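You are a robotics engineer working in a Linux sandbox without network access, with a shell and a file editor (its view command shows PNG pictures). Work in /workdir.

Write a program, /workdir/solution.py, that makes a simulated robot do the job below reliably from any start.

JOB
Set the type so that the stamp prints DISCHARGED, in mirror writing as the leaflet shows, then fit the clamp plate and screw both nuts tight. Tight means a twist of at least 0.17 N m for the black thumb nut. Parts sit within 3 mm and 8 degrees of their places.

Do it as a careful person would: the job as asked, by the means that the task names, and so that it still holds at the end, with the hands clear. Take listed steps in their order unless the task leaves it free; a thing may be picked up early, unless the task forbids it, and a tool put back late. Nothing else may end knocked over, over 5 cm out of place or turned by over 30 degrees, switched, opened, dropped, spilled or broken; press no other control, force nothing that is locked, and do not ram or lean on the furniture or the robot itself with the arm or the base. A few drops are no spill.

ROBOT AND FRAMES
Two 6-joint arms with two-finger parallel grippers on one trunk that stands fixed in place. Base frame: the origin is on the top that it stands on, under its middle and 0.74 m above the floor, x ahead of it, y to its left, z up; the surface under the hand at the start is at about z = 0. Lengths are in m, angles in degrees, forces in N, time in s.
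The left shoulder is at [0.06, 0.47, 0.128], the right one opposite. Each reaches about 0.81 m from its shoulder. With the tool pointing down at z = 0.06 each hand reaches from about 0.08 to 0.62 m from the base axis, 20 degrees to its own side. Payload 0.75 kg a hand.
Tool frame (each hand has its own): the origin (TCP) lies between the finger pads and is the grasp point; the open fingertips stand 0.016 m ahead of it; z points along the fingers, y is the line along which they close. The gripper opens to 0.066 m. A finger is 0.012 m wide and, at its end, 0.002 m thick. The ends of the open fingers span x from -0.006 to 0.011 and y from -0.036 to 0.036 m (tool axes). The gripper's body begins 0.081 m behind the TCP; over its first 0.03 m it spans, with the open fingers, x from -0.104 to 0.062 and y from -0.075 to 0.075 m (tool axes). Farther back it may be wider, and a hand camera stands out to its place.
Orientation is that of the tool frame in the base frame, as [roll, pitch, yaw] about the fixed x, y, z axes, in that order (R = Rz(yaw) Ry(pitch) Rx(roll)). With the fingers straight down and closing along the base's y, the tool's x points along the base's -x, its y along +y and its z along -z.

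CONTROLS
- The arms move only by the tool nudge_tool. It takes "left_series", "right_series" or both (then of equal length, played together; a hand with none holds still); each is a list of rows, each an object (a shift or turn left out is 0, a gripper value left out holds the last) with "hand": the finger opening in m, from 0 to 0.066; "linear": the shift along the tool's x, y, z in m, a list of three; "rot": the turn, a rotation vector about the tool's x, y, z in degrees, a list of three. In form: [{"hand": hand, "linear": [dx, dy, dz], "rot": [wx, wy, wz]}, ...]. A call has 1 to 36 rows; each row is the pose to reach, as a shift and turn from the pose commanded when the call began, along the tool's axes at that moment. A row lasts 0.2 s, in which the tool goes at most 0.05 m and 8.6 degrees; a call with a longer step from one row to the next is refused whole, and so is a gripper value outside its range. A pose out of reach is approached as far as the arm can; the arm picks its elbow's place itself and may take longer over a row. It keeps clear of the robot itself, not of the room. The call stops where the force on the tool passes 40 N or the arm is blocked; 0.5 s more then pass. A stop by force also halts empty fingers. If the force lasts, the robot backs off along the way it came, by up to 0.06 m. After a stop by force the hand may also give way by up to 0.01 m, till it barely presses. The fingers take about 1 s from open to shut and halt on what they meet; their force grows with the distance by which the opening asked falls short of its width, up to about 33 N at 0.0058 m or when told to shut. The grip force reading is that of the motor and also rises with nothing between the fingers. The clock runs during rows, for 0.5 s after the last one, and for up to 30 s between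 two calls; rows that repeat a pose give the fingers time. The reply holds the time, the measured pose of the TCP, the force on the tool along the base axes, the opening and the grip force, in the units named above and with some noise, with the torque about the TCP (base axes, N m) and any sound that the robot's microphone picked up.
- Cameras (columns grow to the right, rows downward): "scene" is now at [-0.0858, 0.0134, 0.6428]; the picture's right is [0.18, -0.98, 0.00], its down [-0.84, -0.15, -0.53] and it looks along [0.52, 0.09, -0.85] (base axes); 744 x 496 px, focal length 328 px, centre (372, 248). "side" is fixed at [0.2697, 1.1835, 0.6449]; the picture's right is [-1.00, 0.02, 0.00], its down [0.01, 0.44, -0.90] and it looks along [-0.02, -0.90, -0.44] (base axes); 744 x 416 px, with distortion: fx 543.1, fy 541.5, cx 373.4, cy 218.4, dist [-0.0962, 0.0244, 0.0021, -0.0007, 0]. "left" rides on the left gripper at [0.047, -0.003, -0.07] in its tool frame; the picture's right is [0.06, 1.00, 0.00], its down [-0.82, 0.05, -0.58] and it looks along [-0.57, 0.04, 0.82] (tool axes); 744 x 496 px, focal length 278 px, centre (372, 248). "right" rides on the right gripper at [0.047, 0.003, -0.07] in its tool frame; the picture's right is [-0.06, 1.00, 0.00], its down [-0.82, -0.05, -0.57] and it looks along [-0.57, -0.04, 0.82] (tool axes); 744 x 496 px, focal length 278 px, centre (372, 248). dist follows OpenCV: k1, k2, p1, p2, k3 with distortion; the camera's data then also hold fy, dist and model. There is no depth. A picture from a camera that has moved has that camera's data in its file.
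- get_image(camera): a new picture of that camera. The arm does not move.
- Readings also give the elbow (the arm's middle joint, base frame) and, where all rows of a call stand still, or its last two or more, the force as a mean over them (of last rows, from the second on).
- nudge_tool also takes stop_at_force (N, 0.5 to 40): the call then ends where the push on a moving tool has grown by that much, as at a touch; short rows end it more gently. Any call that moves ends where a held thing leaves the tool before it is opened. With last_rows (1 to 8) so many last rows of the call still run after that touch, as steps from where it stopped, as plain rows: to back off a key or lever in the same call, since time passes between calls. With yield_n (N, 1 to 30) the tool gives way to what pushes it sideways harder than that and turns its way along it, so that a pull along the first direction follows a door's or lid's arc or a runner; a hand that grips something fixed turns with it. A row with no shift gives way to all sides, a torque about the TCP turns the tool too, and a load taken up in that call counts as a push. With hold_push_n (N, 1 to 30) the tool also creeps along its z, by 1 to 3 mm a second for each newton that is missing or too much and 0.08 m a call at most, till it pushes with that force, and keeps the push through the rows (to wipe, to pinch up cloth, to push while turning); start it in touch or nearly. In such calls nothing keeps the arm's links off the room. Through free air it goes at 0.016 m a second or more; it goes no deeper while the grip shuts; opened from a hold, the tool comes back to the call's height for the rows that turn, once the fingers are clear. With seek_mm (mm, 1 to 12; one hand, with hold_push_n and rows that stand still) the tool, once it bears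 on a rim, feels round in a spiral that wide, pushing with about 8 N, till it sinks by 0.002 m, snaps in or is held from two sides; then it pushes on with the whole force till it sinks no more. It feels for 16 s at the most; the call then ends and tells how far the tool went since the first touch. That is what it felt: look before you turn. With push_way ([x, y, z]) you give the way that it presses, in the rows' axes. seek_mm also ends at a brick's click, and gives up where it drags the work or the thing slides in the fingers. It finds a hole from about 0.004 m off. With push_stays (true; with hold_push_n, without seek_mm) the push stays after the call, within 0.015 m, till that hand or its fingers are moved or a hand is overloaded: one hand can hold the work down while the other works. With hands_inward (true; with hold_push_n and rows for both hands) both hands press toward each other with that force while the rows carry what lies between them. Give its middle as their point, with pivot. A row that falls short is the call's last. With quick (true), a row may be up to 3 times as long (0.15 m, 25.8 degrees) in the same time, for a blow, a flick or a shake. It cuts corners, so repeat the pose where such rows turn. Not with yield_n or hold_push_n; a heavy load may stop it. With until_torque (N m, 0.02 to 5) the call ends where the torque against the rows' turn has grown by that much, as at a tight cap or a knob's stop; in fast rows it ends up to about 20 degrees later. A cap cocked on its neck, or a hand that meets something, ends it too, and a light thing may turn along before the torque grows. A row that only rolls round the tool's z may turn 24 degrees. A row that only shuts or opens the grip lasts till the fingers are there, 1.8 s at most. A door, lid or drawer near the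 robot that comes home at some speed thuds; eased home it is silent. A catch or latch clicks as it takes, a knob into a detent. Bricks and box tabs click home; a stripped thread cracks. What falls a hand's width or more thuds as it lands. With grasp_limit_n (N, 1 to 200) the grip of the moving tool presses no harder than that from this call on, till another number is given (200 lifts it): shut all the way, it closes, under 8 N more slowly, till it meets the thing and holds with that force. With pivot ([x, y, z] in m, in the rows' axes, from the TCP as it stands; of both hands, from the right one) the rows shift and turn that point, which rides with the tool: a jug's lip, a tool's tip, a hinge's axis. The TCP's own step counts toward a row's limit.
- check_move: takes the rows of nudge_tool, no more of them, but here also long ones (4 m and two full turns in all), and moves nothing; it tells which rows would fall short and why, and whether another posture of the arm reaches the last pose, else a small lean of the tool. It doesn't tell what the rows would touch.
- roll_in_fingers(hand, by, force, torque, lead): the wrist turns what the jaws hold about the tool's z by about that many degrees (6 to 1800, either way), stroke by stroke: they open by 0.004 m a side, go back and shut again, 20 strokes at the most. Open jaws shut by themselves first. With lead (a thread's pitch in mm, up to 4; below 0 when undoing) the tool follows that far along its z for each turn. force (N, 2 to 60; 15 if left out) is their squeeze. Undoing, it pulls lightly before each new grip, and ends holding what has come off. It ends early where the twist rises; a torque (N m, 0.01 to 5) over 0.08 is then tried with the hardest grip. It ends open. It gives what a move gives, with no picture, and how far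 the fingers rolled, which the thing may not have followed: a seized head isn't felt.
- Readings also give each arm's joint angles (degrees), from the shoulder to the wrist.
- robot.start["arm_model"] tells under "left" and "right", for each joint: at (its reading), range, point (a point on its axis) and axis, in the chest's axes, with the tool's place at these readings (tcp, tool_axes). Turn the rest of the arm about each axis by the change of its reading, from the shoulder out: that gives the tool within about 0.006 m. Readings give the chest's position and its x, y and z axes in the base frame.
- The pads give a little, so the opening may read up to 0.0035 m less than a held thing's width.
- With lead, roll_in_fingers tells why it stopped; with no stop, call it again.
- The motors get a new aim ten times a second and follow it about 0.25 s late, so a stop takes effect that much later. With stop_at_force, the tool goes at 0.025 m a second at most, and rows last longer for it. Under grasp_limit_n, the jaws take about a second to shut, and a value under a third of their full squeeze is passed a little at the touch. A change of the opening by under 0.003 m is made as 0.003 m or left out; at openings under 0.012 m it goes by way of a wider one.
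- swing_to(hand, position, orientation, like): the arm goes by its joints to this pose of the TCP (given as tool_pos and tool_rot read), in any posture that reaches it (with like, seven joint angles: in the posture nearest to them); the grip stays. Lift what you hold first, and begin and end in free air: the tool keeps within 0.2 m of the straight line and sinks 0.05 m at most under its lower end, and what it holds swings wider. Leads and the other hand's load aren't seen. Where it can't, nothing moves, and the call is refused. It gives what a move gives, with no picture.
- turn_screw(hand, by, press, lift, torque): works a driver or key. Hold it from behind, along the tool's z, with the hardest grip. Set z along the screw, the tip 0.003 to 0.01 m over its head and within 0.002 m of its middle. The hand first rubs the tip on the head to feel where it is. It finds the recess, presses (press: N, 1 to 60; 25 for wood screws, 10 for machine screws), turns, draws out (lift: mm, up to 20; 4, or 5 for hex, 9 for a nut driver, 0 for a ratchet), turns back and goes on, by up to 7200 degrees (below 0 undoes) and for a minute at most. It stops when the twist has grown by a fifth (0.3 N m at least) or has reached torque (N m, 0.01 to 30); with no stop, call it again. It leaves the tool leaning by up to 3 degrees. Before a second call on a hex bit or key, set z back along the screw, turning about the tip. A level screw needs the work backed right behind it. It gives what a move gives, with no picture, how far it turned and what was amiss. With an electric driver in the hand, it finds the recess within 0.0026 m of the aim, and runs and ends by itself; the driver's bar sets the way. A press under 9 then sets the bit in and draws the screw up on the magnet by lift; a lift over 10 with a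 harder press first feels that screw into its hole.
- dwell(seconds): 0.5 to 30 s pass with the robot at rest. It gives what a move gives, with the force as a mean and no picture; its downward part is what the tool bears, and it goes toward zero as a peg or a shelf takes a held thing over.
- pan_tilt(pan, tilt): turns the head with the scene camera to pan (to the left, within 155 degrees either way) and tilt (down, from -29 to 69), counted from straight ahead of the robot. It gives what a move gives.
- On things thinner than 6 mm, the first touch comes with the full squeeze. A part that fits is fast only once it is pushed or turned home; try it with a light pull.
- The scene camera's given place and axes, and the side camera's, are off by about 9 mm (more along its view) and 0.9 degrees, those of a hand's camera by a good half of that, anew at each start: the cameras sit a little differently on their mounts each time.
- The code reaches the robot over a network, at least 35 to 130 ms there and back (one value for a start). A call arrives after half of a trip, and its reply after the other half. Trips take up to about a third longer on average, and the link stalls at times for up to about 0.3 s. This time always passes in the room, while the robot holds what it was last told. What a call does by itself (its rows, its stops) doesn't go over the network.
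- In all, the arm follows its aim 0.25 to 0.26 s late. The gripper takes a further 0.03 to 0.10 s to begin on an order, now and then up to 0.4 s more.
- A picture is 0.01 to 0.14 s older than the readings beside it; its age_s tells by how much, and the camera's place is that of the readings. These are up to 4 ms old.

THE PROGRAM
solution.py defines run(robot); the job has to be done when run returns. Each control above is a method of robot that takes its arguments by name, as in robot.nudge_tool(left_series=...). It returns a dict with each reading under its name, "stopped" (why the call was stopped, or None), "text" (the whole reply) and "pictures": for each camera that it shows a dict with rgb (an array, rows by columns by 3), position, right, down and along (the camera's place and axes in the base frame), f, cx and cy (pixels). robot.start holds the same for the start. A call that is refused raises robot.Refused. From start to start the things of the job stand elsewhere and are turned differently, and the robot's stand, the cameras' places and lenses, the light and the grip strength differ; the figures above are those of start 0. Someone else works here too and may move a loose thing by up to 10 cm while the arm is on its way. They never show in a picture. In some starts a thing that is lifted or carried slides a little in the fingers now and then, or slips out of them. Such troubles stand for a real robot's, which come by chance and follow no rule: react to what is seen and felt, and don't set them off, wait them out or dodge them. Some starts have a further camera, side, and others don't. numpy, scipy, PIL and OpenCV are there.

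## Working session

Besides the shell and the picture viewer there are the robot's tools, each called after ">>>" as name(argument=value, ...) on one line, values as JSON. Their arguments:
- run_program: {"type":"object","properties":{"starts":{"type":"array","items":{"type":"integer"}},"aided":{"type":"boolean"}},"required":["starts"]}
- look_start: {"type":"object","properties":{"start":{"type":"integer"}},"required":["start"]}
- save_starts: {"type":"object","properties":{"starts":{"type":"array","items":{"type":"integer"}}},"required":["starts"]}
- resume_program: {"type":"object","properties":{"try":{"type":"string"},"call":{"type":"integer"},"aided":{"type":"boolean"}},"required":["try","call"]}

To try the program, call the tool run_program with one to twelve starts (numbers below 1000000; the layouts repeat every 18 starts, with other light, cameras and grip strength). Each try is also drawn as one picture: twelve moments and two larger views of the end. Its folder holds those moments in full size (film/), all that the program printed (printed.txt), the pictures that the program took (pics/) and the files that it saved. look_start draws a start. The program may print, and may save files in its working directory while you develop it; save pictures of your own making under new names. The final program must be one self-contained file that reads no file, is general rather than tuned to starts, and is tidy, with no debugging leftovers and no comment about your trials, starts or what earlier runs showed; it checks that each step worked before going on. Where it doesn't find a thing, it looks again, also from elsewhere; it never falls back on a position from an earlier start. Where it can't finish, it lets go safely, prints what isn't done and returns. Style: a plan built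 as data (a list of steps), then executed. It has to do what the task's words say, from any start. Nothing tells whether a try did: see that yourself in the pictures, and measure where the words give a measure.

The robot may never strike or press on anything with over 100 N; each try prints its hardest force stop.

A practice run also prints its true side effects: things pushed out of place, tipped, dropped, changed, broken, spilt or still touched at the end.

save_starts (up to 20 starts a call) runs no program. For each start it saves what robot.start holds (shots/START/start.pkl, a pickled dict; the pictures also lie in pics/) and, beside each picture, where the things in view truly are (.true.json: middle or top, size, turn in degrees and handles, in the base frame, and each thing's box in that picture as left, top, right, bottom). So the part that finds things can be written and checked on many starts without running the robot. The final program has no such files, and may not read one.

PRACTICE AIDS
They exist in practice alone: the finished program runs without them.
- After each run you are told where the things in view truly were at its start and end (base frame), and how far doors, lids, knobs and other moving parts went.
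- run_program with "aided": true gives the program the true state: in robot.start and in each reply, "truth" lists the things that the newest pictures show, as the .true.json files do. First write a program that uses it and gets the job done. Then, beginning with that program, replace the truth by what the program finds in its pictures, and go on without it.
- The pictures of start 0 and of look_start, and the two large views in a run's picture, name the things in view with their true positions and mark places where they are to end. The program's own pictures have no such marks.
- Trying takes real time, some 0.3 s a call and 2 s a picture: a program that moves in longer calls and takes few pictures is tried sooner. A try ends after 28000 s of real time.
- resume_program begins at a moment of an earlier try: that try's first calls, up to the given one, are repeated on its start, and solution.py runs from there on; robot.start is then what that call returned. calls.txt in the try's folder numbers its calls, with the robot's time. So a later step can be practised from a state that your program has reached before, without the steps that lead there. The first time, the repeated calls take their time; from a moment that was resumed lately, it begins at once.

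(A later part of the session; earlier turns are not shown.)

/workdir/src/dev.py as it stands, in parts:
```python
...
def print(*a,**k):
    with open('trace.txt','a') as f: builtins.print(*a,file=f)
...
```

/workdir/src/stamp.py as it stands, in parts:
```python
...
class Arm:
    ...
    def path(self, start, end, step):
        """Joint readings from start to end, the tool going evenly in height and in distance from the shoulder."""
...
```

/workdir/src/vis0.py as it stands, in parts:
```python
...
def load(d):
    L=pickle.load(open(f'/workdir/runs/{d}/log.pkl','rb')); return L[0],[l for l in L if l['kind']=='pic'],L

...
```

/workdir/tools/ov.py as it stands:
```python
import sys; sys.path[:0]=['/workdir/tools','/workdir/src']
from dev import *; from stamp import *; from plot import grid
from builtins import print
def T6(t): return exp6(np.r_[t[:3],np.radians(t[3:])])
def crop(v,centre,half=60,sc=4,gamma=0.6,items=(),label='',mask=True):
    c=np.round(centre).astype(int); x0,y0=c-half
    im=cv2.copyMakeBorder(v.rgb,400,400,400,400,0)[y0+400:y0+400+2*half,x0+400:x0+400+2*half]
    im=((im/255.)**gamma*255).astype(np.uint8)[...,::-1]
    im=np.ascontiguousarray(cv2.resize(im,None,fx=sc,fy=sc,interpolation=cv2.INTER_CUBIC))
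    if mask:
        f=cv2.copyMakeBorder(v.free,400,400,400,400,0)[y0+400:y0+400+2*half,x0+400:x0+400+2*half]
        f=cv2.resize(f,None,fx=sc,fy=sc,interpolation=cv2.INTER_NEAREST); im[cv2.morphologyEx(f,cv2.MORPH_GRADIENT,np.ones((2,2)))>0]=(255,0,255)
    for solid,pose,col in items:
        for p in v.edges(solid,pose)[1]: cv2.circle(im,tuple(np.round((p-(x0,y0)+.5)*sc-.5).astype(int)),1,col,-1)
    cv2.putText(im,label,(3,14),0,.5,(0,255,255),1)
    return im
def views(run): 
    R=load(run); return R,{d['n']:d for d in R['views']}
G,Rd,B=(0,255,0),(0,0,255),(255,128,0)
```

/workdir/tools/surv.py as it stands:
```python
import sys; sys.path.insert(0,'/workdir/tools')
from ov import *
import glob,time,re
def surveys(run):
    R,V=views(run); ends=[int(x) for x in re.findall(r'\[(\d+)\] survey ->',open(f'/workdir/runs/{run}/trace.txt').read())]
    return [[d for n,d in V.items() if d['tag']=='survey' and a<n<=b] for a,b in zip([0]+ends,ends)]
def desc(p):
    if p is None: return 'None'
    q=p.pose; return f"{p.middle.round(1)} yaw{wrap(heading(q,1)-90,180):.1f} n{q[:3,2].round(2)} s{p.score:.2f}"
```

>>> run_program(starts=[289,291,294,297,302,305])

```text
start 289: the program ran to its end; ended at 1655 s after 964 calls; force stops 0; side effects: none; picture: runs/040_start289/film.png
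truly, at the start (base frame, m): letter d slug middle [0.337, -0.27, 0.025], turned 136.0 degrees; letter i slug middle [0.209, 0.335, 0.01], turned -7.0 degrees; letter s slug middle [0.337, -0.323, 0.025], turned -105.0 degrees; letter c slug middle [0.141, 0.343, 0.006], turned -130.0 degrees; letter h slug middle [0.226, 0.122, 0.025], turned -45.0 degrees; letter a slug middle [0.423, -0.285, 0.006], turned 170.0 degrees; letter r slug middle [0.335, 0.229, 0.025], turned 125.0 degrees; letter g slug middle [0.187, -0.006, 0.025], turned 87.0 degrees; letter e slug middle [0.335, 0.303, 0.025], turned -85.0 degrees; letter d slug middle [0.354, -0.35, 0.025], turned 98.0 degrees; brass clamp plate middle [0.345, -0.025, 0.021], turned -90.0 degrees; black thumb nut middle [0.347, 0.118, 0.016], turned -168.0 degrees; black thumb nut middle [0.287, -0.12, 0.016], turned 48.0 degrees; letter n slug middle [0.28, -0.205, 0.025], turned -90.0 degrees; stamp holder middle [0.235, -0.025, 0.053], turned -90.0 degrees; stamp leaflet middle [0.495, -0.025, 0.133], turned -90.0 degrees
truly, at the end (base frame, m): letter d slug middle [0.235, -0.085, 0.087], turned -90.0 degrees; letter i slug middle [0.235, -0.072, 0.087], turned -90.0 degrees; letter s slug middle [0.235, -0.058, 0.087], turned 90.0 degrees; letter c slug middle [0.235, -0.045, 0.087], turned -90.0 degrees; letter h slug middle [0.235, -0.031, 0.087], turned 90.0 degrees; letter a slug middle [0.235, -0.018, 0.087], turned -90.0 degrees; letter r slug middle [0.235, -0.004, 0.087], turned -89.0 degrees; letter g slug middle [0.235, 0.009, 0.087], turned -90.0 degrees; letter e slug middle [0.235, 0.023, 0.087], turned -90.0 degrees; letter d slug middle [0.235, 0.036, 0.087], turned -90.0 degrees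; brass clamp plate middle [0.345, -0.025, 0.021], turned -90.0 degrees; black thumb nut middle [0.347, 0.118, 0.016], turned -168.0 degrees; black thumb nut middle [0.287, -0.12, 0.016], turned 48.0 degrees; stamp holder middle [0.235, -0.025, 0.053], turned -90.0 degrees; stamp board middle [0.255, -0.025, 0.032], turned -90.0 degrees; letter t slug middle [0.18, 0.155, 0.025], turned -90.0 degrees
set letter 4, C: the left arm did not get through: forced
set letter 5, H: the left arm did not get through: forced
set letter 5, H: the right arm did not get through: forced
set letter 5, H: the right arm did not get through: forced
set letter 5, H: no slug with H is to be seen
set letter 5, H: the right arm did not get through: forced

start 291: the program ran to its end; ended at 1511 s after 915 calls; force stops 0; side effects: none; picture: runs/040_start291/film.png
truly, at the start (base frame, m): letter d slug middle [0.333, -0.331, 0.025], turned 39.0 degrees; letter i slug middle [0.332, 0.241, 0.025], turned -12.0 degrees; letter s slug middle [0.381, -0.321, 0.025], turned 125.0 degrees; letter c slug middle [0.344, 0.299, 0.025], turned 40.0 degrees; letter h slug middle [0.313, 0.119, 0.025], turned 77.0 degrees; letter a slug middle [0.364, -0.255, 0.025], turned -144.0 degrees; letter r slug middle [0.246, 0.265, 0.025], turned -70.0 degrees; letter g slug middle [0.29, -0.053, 0.025], turned -17.0 degrees; letter e slug middle [0.21, 0.294, 0.025], turned 50.0 degrees; letter d slug middle [0.317, -0.269, 0.025], turned -91.0 degrees; brass clamp plate middle [0.345, -0.025, 0.021], turned -90.0 degrees; black thumb nut middle [0.169, 0.036, 0.016], turned 69.0 degrees; black thumb nut middle [0.321, -0.171, 0.016], turned 142.0 degrees; stamp holder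 middle [0.235, -0.025, 0.053], turned -90.0 degrees; letter n slug middle [0.28, -0.205, 0.025], turned -90.0 degrees; stamp leaflet middle [0.495, -0.025, 0.133], turned -90.0 degrees
truly, at the end (base frame, m): letter d slug middle [0.235, -0.085, 0.087], turned -90.0 degrees; letter i slug middle [0.235, -0.072, 0.087], turned -90.0 degrees; letter s slug middle [0.235, -0.058, 0.087], turned 90.0 degrees; letter c slug middle [0.235, -0.045, 0.087], turned -90.0 degrees; letter h slug middle [0.235, -0.031, 0.087], turned -90.0 degrees; letter a slug middle [0.235, -0.018, 0.087], turned -90.0 degrees; letter r slug middle [0.235, -0.004, 0.087], turned -90.0 degrees; letter g slug middle [0.235, 0.009, 0.087], turned -90.0 degrees; letter e slug middle [0.235, 0.023, 0.087], turned -90.0 degrees; letter d slug middle [0.235, 0.036, 0.087], turned -90.0 degrees; brass clamp plate middle [0.345, -0.025, 0.021], turned -90.0 degrees; black thumb nut middle [0.169, 0.036, 0.016], turned 69.0 degrees; black thumb nut middle [0.321, -0.171, 0.016], turned 142.0 degrees; stamp holder middle [0.235, -0.025, 0.053], turned -90.0 degrees; stamp board middle [0.255, -0.025, 0.032], turned -90.0 degrees; letter t slug middle [0.18, 0.155, 0.025], turned -90.0 degrees
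set letter 2, I: the left arm did not get through: forced
set letter 2, I: the right arm did not get through: forced
set letter 2, I: no slug with I is to be seen
set letter 2, I: the right arm did not get through: forced
set letter 4, C: the left arm did not get through: forced
set letter 4, C: the right arm did not get through: forced

start 294: the program ran to its end; ended at 2009 s after 1119 calls; force stops 0; side effects: none; picture: runs/040_start294/film.png
truly, at the start (base frame, m): letter d slug middle [0.183, -0.284, 0.025], turned -7.0 degrees; letter i slug middle [0.251, 0.29, 0.025], turned 89.0 degrees; letter s slug middle [0.235, -0.261, 0.025], turned 116.0 degrees; letter c slug middle [0.358, 0.218, 0.025], turned -4.0 degrees; letter h slug middle [0.288, -0.024, 0.025], turned 149.0 degrees; letter a slug middle [0.37, -0.304, 0.025], turned -121.0 degrees; letter r slug middle [0.409, 0.277, 0.006], turned 146.0 degrees; letter g slug middle [0.181, -0.071, 0.025], turned 75.0 degrees; letter e slug middle [0.325, 0.294, 0.025], turned 62.0 degrees; letter d slug middle [0.387, -0.27, 0.025], turned -73.0 degrees; brass clamp plate middle [0.345, -0.025, 0.021], turned -90.0 degrees; black thumb nut middle [0.173, 0.12, 0.016], turned -91.0 degrees; black thumb nut middle [0.286, -0.166, 0.016], turned 27.0 degrees; letter n slug middle [0.28, -0.205, 0.025], turned -90.0 degrees; stamp holder middle [0.235, -0.025, 0.053], turned -90.0 degrees; stamp leaflet middle [0.495, -0.025, 0.133], turned -90.0 degrees
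truly, at the end (base frame, m): letter d slug middle [0.235, -0.085, 0.087], turned -90.0 degrees; letter i slug middle [0.234, -0.072, 0.087], turned -90.0 degrees; letter s slug middle [0.235, -0.058, 0.087], turned 90.0 degrees; letter c slug middle [0.235, -0.045, 0.087], turned -90.0 degrees; letter h slug middle [0.235, -0.031, 0.087], turned -90.0 degrees; letter a slug middle [0.235, -0.018, 0.087], turned -90.0 degrees; letter r slug middle [0.235, -0.004, 0.087], turned -90.0 degrees; letter g slug middle [0.203, -0.083, 0.02], turned 30.0 degrees; letter e slug middle [0.325, 0.294, 0.025], turned 62.0 degrees; letter d slug middle [0.387, -0.27, 0.025], turned -73.0 degrees; brass clamp plate middle [0.345, -0.025, 0.021], turned -90.0 degrees; black thumb nut middle [0.173, 0.12, 0.016], turned -91.0 degrees; black thumb nut middle [0.286, -0.166, 0.016], turned 27.0 degrees; letter n slug middle [0.28, -0.205, 0.025], turned -90.0 degrees; letter t slug middle [0.18, 0.155, 0.025], turned -90.0 degrees
set letter 2, I: the left arm did not get through: forced
set letter 3, S: the right arm did not get through: forced
set letter 5, H: the right arm did not get through: forced
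set letter 6, A: the right arm did not get through: forced
set letter 6, A: the left arm did not get through: forced
set letter 8, G: the right arm did not get through: stopped in row 5 (right hand): the held thing left the tool; the commanded pose is now the measured one
set letter 8, G: no slug with G is to be seen
set letter 8, G: there is no way to take a slug
set letter 8, G: no slug with G is to be seen
set letter 8, G: no slug with G is to be seen
set letter 8, G: there is no way to take a slug
set letter 8, G: no slug with G is to be seen
set letter 8, G: no slug with G is to be seen
set letter 8, G: there is no way to take a slug
set letter 8, G: no slug with G is to be seen
Not done: set letter 8, G; set letter 9, E; set letter 10, D; check the type

start 297: the program ran to its end; ended at 2028 s after 1054 calls; force stops 0; side effects: st type7 is still touched; picture: runs/040_start297/film.png
truly, at the start (base frame, m): letter d slug middle [0.274, -0.197, 0.025], turned -101.0 degrees; letter i slug middle [0.107, 0.289, 0.025], turned 129.0 degrees; letter s slug middle [0.188, -0.242, 0.025], turned -45.0 degrees; letter c slug middle [0.308, 0.354, 0.025], turned 2.0 degrees; letter h slug middle [0.255, 0.111, 0.025], turned -170.0 degrees; letter a slug middle [0.166, -0.199, 0.025], turned 60.0 degrees; letter r slug middle [0.284, 0.306, 0.025], turned 19.0 degrees; letter g slug middle [0.141, -0.06, 0.025], turned -172.0 degrees; letter e slug middle [0.19, 0.273, 0.025], turned 47.0 degrees; letter d slug middle [0.274, -0.237, 0.025], turned 0.0 degrees; brass clamp plate middle [0.295, 0.025, 0.021], turned -90.0 degrees; black thumb nut middle [0.232, 0.242, 0.016], turned 161.0 degrees; black thumb nut middle [0.312,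 -0.119, 0.016], turned -24.0 degrees; stamp leaflet middle [0.445, 0.025, 0.133], turned -90.0 degrees; letter n slug middle [0.23, -0.155, 0.025], turned -90.0 degrees; stamp holder middle [0.185, 0.025, 0.053], turned -90.0 degrees
truly, at the end (base frame, m): letter d slug middle [0.274, -0.197, 0.025], turned -101.0 degrees; letter i slug middle [0.185, -0.022, 0.087], turned 90.0 degrees; letter s slug middle [0.185, -0.008, 0.087], turned -90.0 degrees; letter c slug middle [0.185, 0.005, 0.087], turned -90.0 degrees; letter h slug middle [0.185, 0.019, 0.087], turned 90.0 degrees; letter a slug middle [0.185, 0.032, 0.087], turned -90.0 degrees; letter r slug middle [0.185, 0.045, 0.087], turned -90.0 degrees; letter g slug middle [0.012, 0.058, 0.007], turned -129.0 degrees; letter e slug middle [0.19, 0.273, 0.025], turned 47.0 degrees; letter d slug middle [0.185, -0.035, 0.087], turned -90.0 degrees; brass clamp plate middle [0.295, 0.025, 0.021], turned -90.0 degrees; black thumb nut middle [0.232, 0.242, 0.016], turned 161.0 degrees; black thumb nut middle [0.312, -0.119, 0.016], turned -24.0 degrees; letter t slug middle [0.13, 0.205, 0.025], turned -90.0 degrees; stamp holder middle [0.185, 0.025, 0.053], turned -90.0 degrees; stamp board middle [0.205, 0.025, 0.032], turned -90.0 degrees
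set letter 5, H: the left arm did not get through: forced
set letter 7, R: the left arm did not get through: forced
set letter 7, R: no slug with R is to be seen
set letter 7, R: no slug with R is to be seen
set letter 7, R: the left arm did not get through: forced
set letter 7, R: the left arm did not get through: stopped in row 16 (left hand): the held thing left the tool; the commanded pose is now the measured one
set letter 7, R: the left arm did not get through: stopped in row 7 (left hand): the held thing left the tool; the commanded pose is now the measured one
set letter 8, G: the right arm did not get through: forced
set letter 8, G: no slug with G is to be seen
set letter 8, G: something is in the left hand's way
set letter 8, G: something is in the left hand's way
set letter 8, G: the left arm did not get through: None
set letter 8, G: something is in the left hand's way
set letter 8, G: something is in the left hand's way
set letter 8, G: something is in the left hand's way
set letter 8, G: the left arm did not get through: None
set letter 8, G: the left arm did not get through: None
let go: the left arm did not get through: None
let go: the left arm did not get through: None
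let go: the left arm did not get through: None
Not done: set letter 8, G; set letter 9, E; set letter 10, D; check the type

start 302: the program ran to its end; ended at 1031 s after 502 calls; force stops 0; side effects: none; picture: runs/040_start302/film.png
truly, at the start (base frame, m): letter d slug middle [0.36, -0.31, 0.025], turned 77.0 degrees; letter i slug middle [0.238, 0.233, 0.025], turned -2.0 degrees; letter s slug middle [0.336, -0.384, 0.006], turned 155.0 degrees; letter c slug middle [0.181, 0.242, 0.025], turned 40.0 degrees; letter h slug middle [0.296, -0.074, 0.025], turned 75.0 degrees; letter a slug middle [0.272, -0.294, 0.025], turned 83.0 degrees; letter r slug middle [0.337, 0.286, 0.025], turned -102.0 degrees; letter g slug middle [0.19, -0.18, 0.025], turned -179.0 degrees; letter e slug middle [0.24, 0.301, 0.025], turned 26.0 degrees; letter d slug middle [0.308, -0.318, 0.025], turned -128.0 degrees; brass clamp plate middle [0.345, -0.025, 0.021], turned -90.0 degrees; black thumb nut middle [0.287, 0.083, 0.016], turned 149.0 degrees; black thumb nut middle [0.357, -0.176, 0.016], turned -73.0 degrees; stamp holder middle [0.235, -0.025, 0.053], turned -90.0 degrees; letter n slug middle [0.28, -0.205, 0.025], turned -90.0 degrees; stamp board middle [0.255, -0.025, 0.032], turned -90.0 degrees
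truly, at the end (base frame, m): letter d slug middle [0.235, -0.086, 0.087], turned -90.0 degrees; letter i slug middle [0.235, -0.072, 0.087], turned -89.0 degrees; letter s slug middle [0.26, -0.056, 0.016], turned 33.0 degrees; letter c slug middle [0.181, 0.242, 0.025], turned 40.0 degrees; letter h slug middle [0.15, -0.068, 0.025], turned 30.0 degrees; letter a slug middle [0.272, -0.294, 0.025], turned 83.0 degrees; letter r slug middle [0.337, 0.286, 0.025], turned -102.0 degrees; letter g slug middle [0.19, -0.18, 0.025], turned -179.0 degrees; letter e slug middle [0.24, 0.301, 0.025], turned 26.0 degrees; letter d slug middle [0.308, -0.318, 0.025], turned -128.0 degrees; brass clamp plate middle [0.345, -0.024, 0.021], turned -90.0 degrees; black thumb nut middle [0.287, 0.083, 0.016], turned 149.0 degrees; black thumb nut middle [0.357, -0.176, 0.016], turned -73.0 degrees; letter n slug middle [0.28, -0.205, 0.025], turned -90.0 degrees; letter t slug middle [0.18, 0.155, 0.025], turned -90.0 degrees
set letter 3, S: the right arm did not get through: forced
set letter 3, S: no slug with S is to be seen
set letter 3, S: there is no way to take a slug
set letter 3, S: no slug with S is to be seen
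set letter 3, S: no slug with S is to be seen
set letter 3, S: there is no way to take a slug
set letter 3, S: no slug with S is to be seen
set letter 3, S: no slug with S is to be seen
set letter 3, S: there is no way to take a slug
set letter 3, S: no slug with S is to be seen
Not done: set letter 3, S; set letter 4, C; set letter 5, H; set letter 6, A; set letter 7, R; set letter 8, G; set letter 9, E; set letter 10, D; check the type

start 305: the program ran to its end; ended at 1484 s after 811 calls; force stops 0; side effects: none; picture: runs/040_start305/film.png
truly, at the start (base frame, m): letter d slug middle [0.228, -0.27, 0.025], turned -76.0 degrees; letter i slug middle [0.139, 0.255, 0.025], turned -34.0 degrees; letter s slug middle [0.362, -0.301, 0.025], turned -92.0 degrees; letter c slug middle [0.231, 0.255, 0.025], turned 155.0 degrees; letter h slug middle [0.293, 0.012, 0.025], turned -148.0 degrees; letter a slug middle [0.389, -0.272, 0.025], turned 122.0 degrees; letter r slug middle [0.333, 0.297, 0.025], turned 40.0 degrees; letter g slug middle [0.291, -0.134, 0.025], turned 11.0 degrees; letter e slug middle [0.235, 0.327, 0.006], turned 81.0 degrees; letter d slug middle [0.213, -0.311, 0.025], turned 134.0 degrees; brass clamp plate middle [0.345, -0.025, 0.021], turned -90.0 degrees; black thumb nut middle [0.253, 0.123, 0.016], turned 113.0 degrees; black thumb nut middle [0.34, -0.244, 0.016], turned -112.0 degrees; letter n slug middle [0.28, -0.205, 0.025], turned -90.0 degrees; stamp holder middle [0.235, -0.025, 0.053], turned -90.0 degrees; letter t slug middle [0.18, 0.155, 0.025], turned -90.0 degrees
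truly, at the end (base frame, m): letter d slug middle [0.228, -0.27, 0.025], turned -76.0 degrees; letter i slug middle [0.15, -0.053, 0.025], turned -150.0 degrees; letter s slug middle [0.234, -0.059, 0.091], turned -90.0 degrees; letter c slug middle [0.234, -0.045, 0.091], turned -90.0 degrees; letter h slug middle [0.063, 0.025, 0.01], turned 49.0 degrees; letter a slug middle [0.389, -0.272, 0.025], turned 122.0 degrees; letter r slug middle [0.333, 0.297, 0.025], turned 40.0 degrees; letter g slug middle [0.291, -0.134, 0.025], turned 11.0 degrees; letter e slug middle [0.331, 0.23, 0.025], turned 90.0 degrees; letter d slug middle [0.174, -0.085, 0.025], turned -88.0 degrees; brass clamp plate middle [0.345, -0.025, 0.021], turned -90.0 degrees; black thumb nut middle [0.253, 0.123, 0.016], turned 113.0 degrees; black thumb nut middle [0.34, -0.244, 0.016], turned -112.0 degrees; letter n slug middle [0.28, -0.205, 0.025], turned -90.0 degrees; letter t slug middle [0.18, 0.155, 0.025], turned -90.0 degrees
set letter 5, H: the left arm did not get through: forced
set letter 5, H: a slug is not where it was
set letter 5, H: a slug has turned in the fingers
set letter 5, H: the fingers do not get down round a slug
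set letter 5, H: the right arm did not get through: stopped in row 5 (right hand): the held thing left the tool; the commanded pose is now the measured one
set letter 5, H: a slug does not go into its place
set letter 5, H: the left arm did not get through: forced
set letter 5, H: the left arm did not get through: forced
set letter 5, H: something is in the left hand's way
set letter 5, H: the left arm did not get through: None
Not done: set letter 5, H; set letter 6, A; set letter 7, R; set letter 8, G; set letter 9, E; set letter 10, D; check the type
```

```bash
cd /workdir; cp /tmp/solution_v38.py solution.py; for s in 289 291 294 297 302 305; do echo $s $(grep -c DROP runs/040_start$s/trace.txt) drops; tail -1 runs/040_start$s/trace.txt; done
```

```text
289 5 drops
cpu 265 rss 647
291 5 drops
cpu 262 rss 663
294 5 drops
cpu 498 rss 660
297 4 drops
cpu 495 rss 710
302 1 drops
cpu 359 rss 640
305 3 drops
cpu 298 rss 558
```

```bash
cd /workdir
grep -v "allows\|^    <" runs/040_start297/trace.txt | awk '/no slug with G/{p=1} p' | cut -c1-150 | tail -32; cat > /tmp/t33.py <<'E'
import sys; sys.path[:0]=['/workdir/tools','/tmp']
from surv import *
R=load('040_start297')
for n,name,kw,r in R['log'][-26:-8]:
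    if name in('nudge_tool','swing_to'): print(n,name[:5],r['left_tool_pos'],r['left_gripper_width'],r['left_wrist_force'],r['stopped'],'|',r['text'].split('\n')[0][:230])
E
OMP_NUM_THREADS=1 python /tmp/t33.py
```

```text
  [918] see_resting -> <slug None [-172.6   30.9    5.7] hd69 ln90 s0.74><view n918 s0.53>
  [920] see_resting -> <slug None [-172.7   30.9    5.7] hd69 ln90 s0.75><view n920 s0.55>
!! set letter 8, G: something is in the left hand's way
[922] recover 
 [954] survey -> 
== [954] set letter 8, G t=1790
[954] fetch <slug None [-172.6   31.1    5.5] hd68 ln90 s0.50> []
 [957] take <grip left ax2 op40.0 <slug None [-172.6   31.1    5.5] hd68 ln90 s0.50> held [   1.1   15.    12.4   29.5  110.4 -110.7]>
  [961] see_resting -> <slug None [-172.8   30.9    5.5] hd69 ln90 s0.76><view n961 s0.55>
  [963] see_resting -> <slug None [-172.8   30.9    5.6] hd69 ln90 s0.75><view n963 s0.52>
!! set letter 8, G: something is in the left hand's way
[965] recover 
 [997] survey -> 
== [997] set letter 8, G t=1884
[997] fetch <slug None [-172.5   31.3    5.6] hd69 ln90 s0.72> []
 [1000] take <grip left ax2 op40.0 <slug None [-172.5   31.3    5.6] hd69 ln90 s0.72> held [   1.1   15.    12.2   29.4  110.3 -111.1]>
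!! set letter 8, G: the left arm did not get through: None
[1002] recover 
 [1035] survey -> 
== [1035] set letter 8, G t=1977
[1035] fetch <slug None [-172.2   31.5    5.8] hd69 ln90 s0.55> []
 [1038] take <grip left ax2 op40.0 <slug None [-172.2   31.5    5.8] hd69 ln90 s0.55> held [   1.1   15.    12.3   29.5  110.2 -111. ]>
  [1042] see_resting -> <slug None [-172.8   30.9    5.7] hd69 ln90 s0.78><view n1042 s0.55>
  [1044] see_resting -> <slug None [-173.    30.9    5.7] hd69 ln90 s0.72><view n1044 s0.51>
  [1048] settle -> False [-5.1  1.2  4.4 -0.2 -0.1 -0.3]
  [1049] lower -> 0.4 STOP F[-1.  -0.6  3.8] err[0.2 7.9 0.4]
!! set letter 8, G: the left arm did not get through: None
!! let go: the left arm did not get through: None
!! let go: the left arm did not get through: None
!! let go: the left arm did not get through: None
!! Not done: set letter 8, G; set letter 9, E; set letter 10, D; check the type
cpu 495 rss 710
1030 nudge [0.3003, 0.4679, 0.2748] 0.0658 [0.5, 0.4, 0.2] None | t: 1973.3
1032 nudge [0.3003, 0.4679, 0.2748] 0.0658 [0.8, 0.2, 0.6] None | t: 1975.3
1034 nudge [0.3003, 0.4679, 0.2748] 0.0658 [0.3, -0.7, 0.2] None | t: 1977.2
1036 nudge [0.3003, 0.4679, 0.2748] 0.0658 [-0.2, 0.9, -0.9] None | t: 2002.6
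1039 nudge [0.152, 0.1111, 0.1706] 0.0398 [-0.6, 2.5, 0.0] None | t: 2012.2
1040 nudge [0.0177, 0.0656, 0.0676] 0.0398 [-0.2, -2.2, 0.4] None | t: 2015.8
1041 swing [0.0177, 0.0654, 0.0676] 0.0398 [-1.0, -2.0, 0.4] None | t: 2016.6
1043 nudge [0.0181, 0.0657, 0.0339] 0.0398 [-0.5, -0.2, 0.6] None | t: 2017.7
1045 nudge [0.0185, 0.0652, 0.0336] 0.0398 [-0.9, -1.0, 1.4] None | t: 2018.8
1046 nudge [0.0185, 0.0652, 0.0333] 0.0398 [0.1, 0.1, 0.9] None | t: 2019.8
```

```bash
cd /workdir && ls && wc -l parts/* && diff -r parts /tmp/parts_v40 && echo same
```

```text
parts
pics
runs
shots
solution.py
src
start0
tools
v
  103 parts/a_geometry.py
  261 parts/b_vision.py
  394 parts/c_arm.py
  454 parts/d_find.py
  131 parts/e_grips.py
  577 parts/f_job.py
   39 parts/g_run.py
 1959 total
same
```

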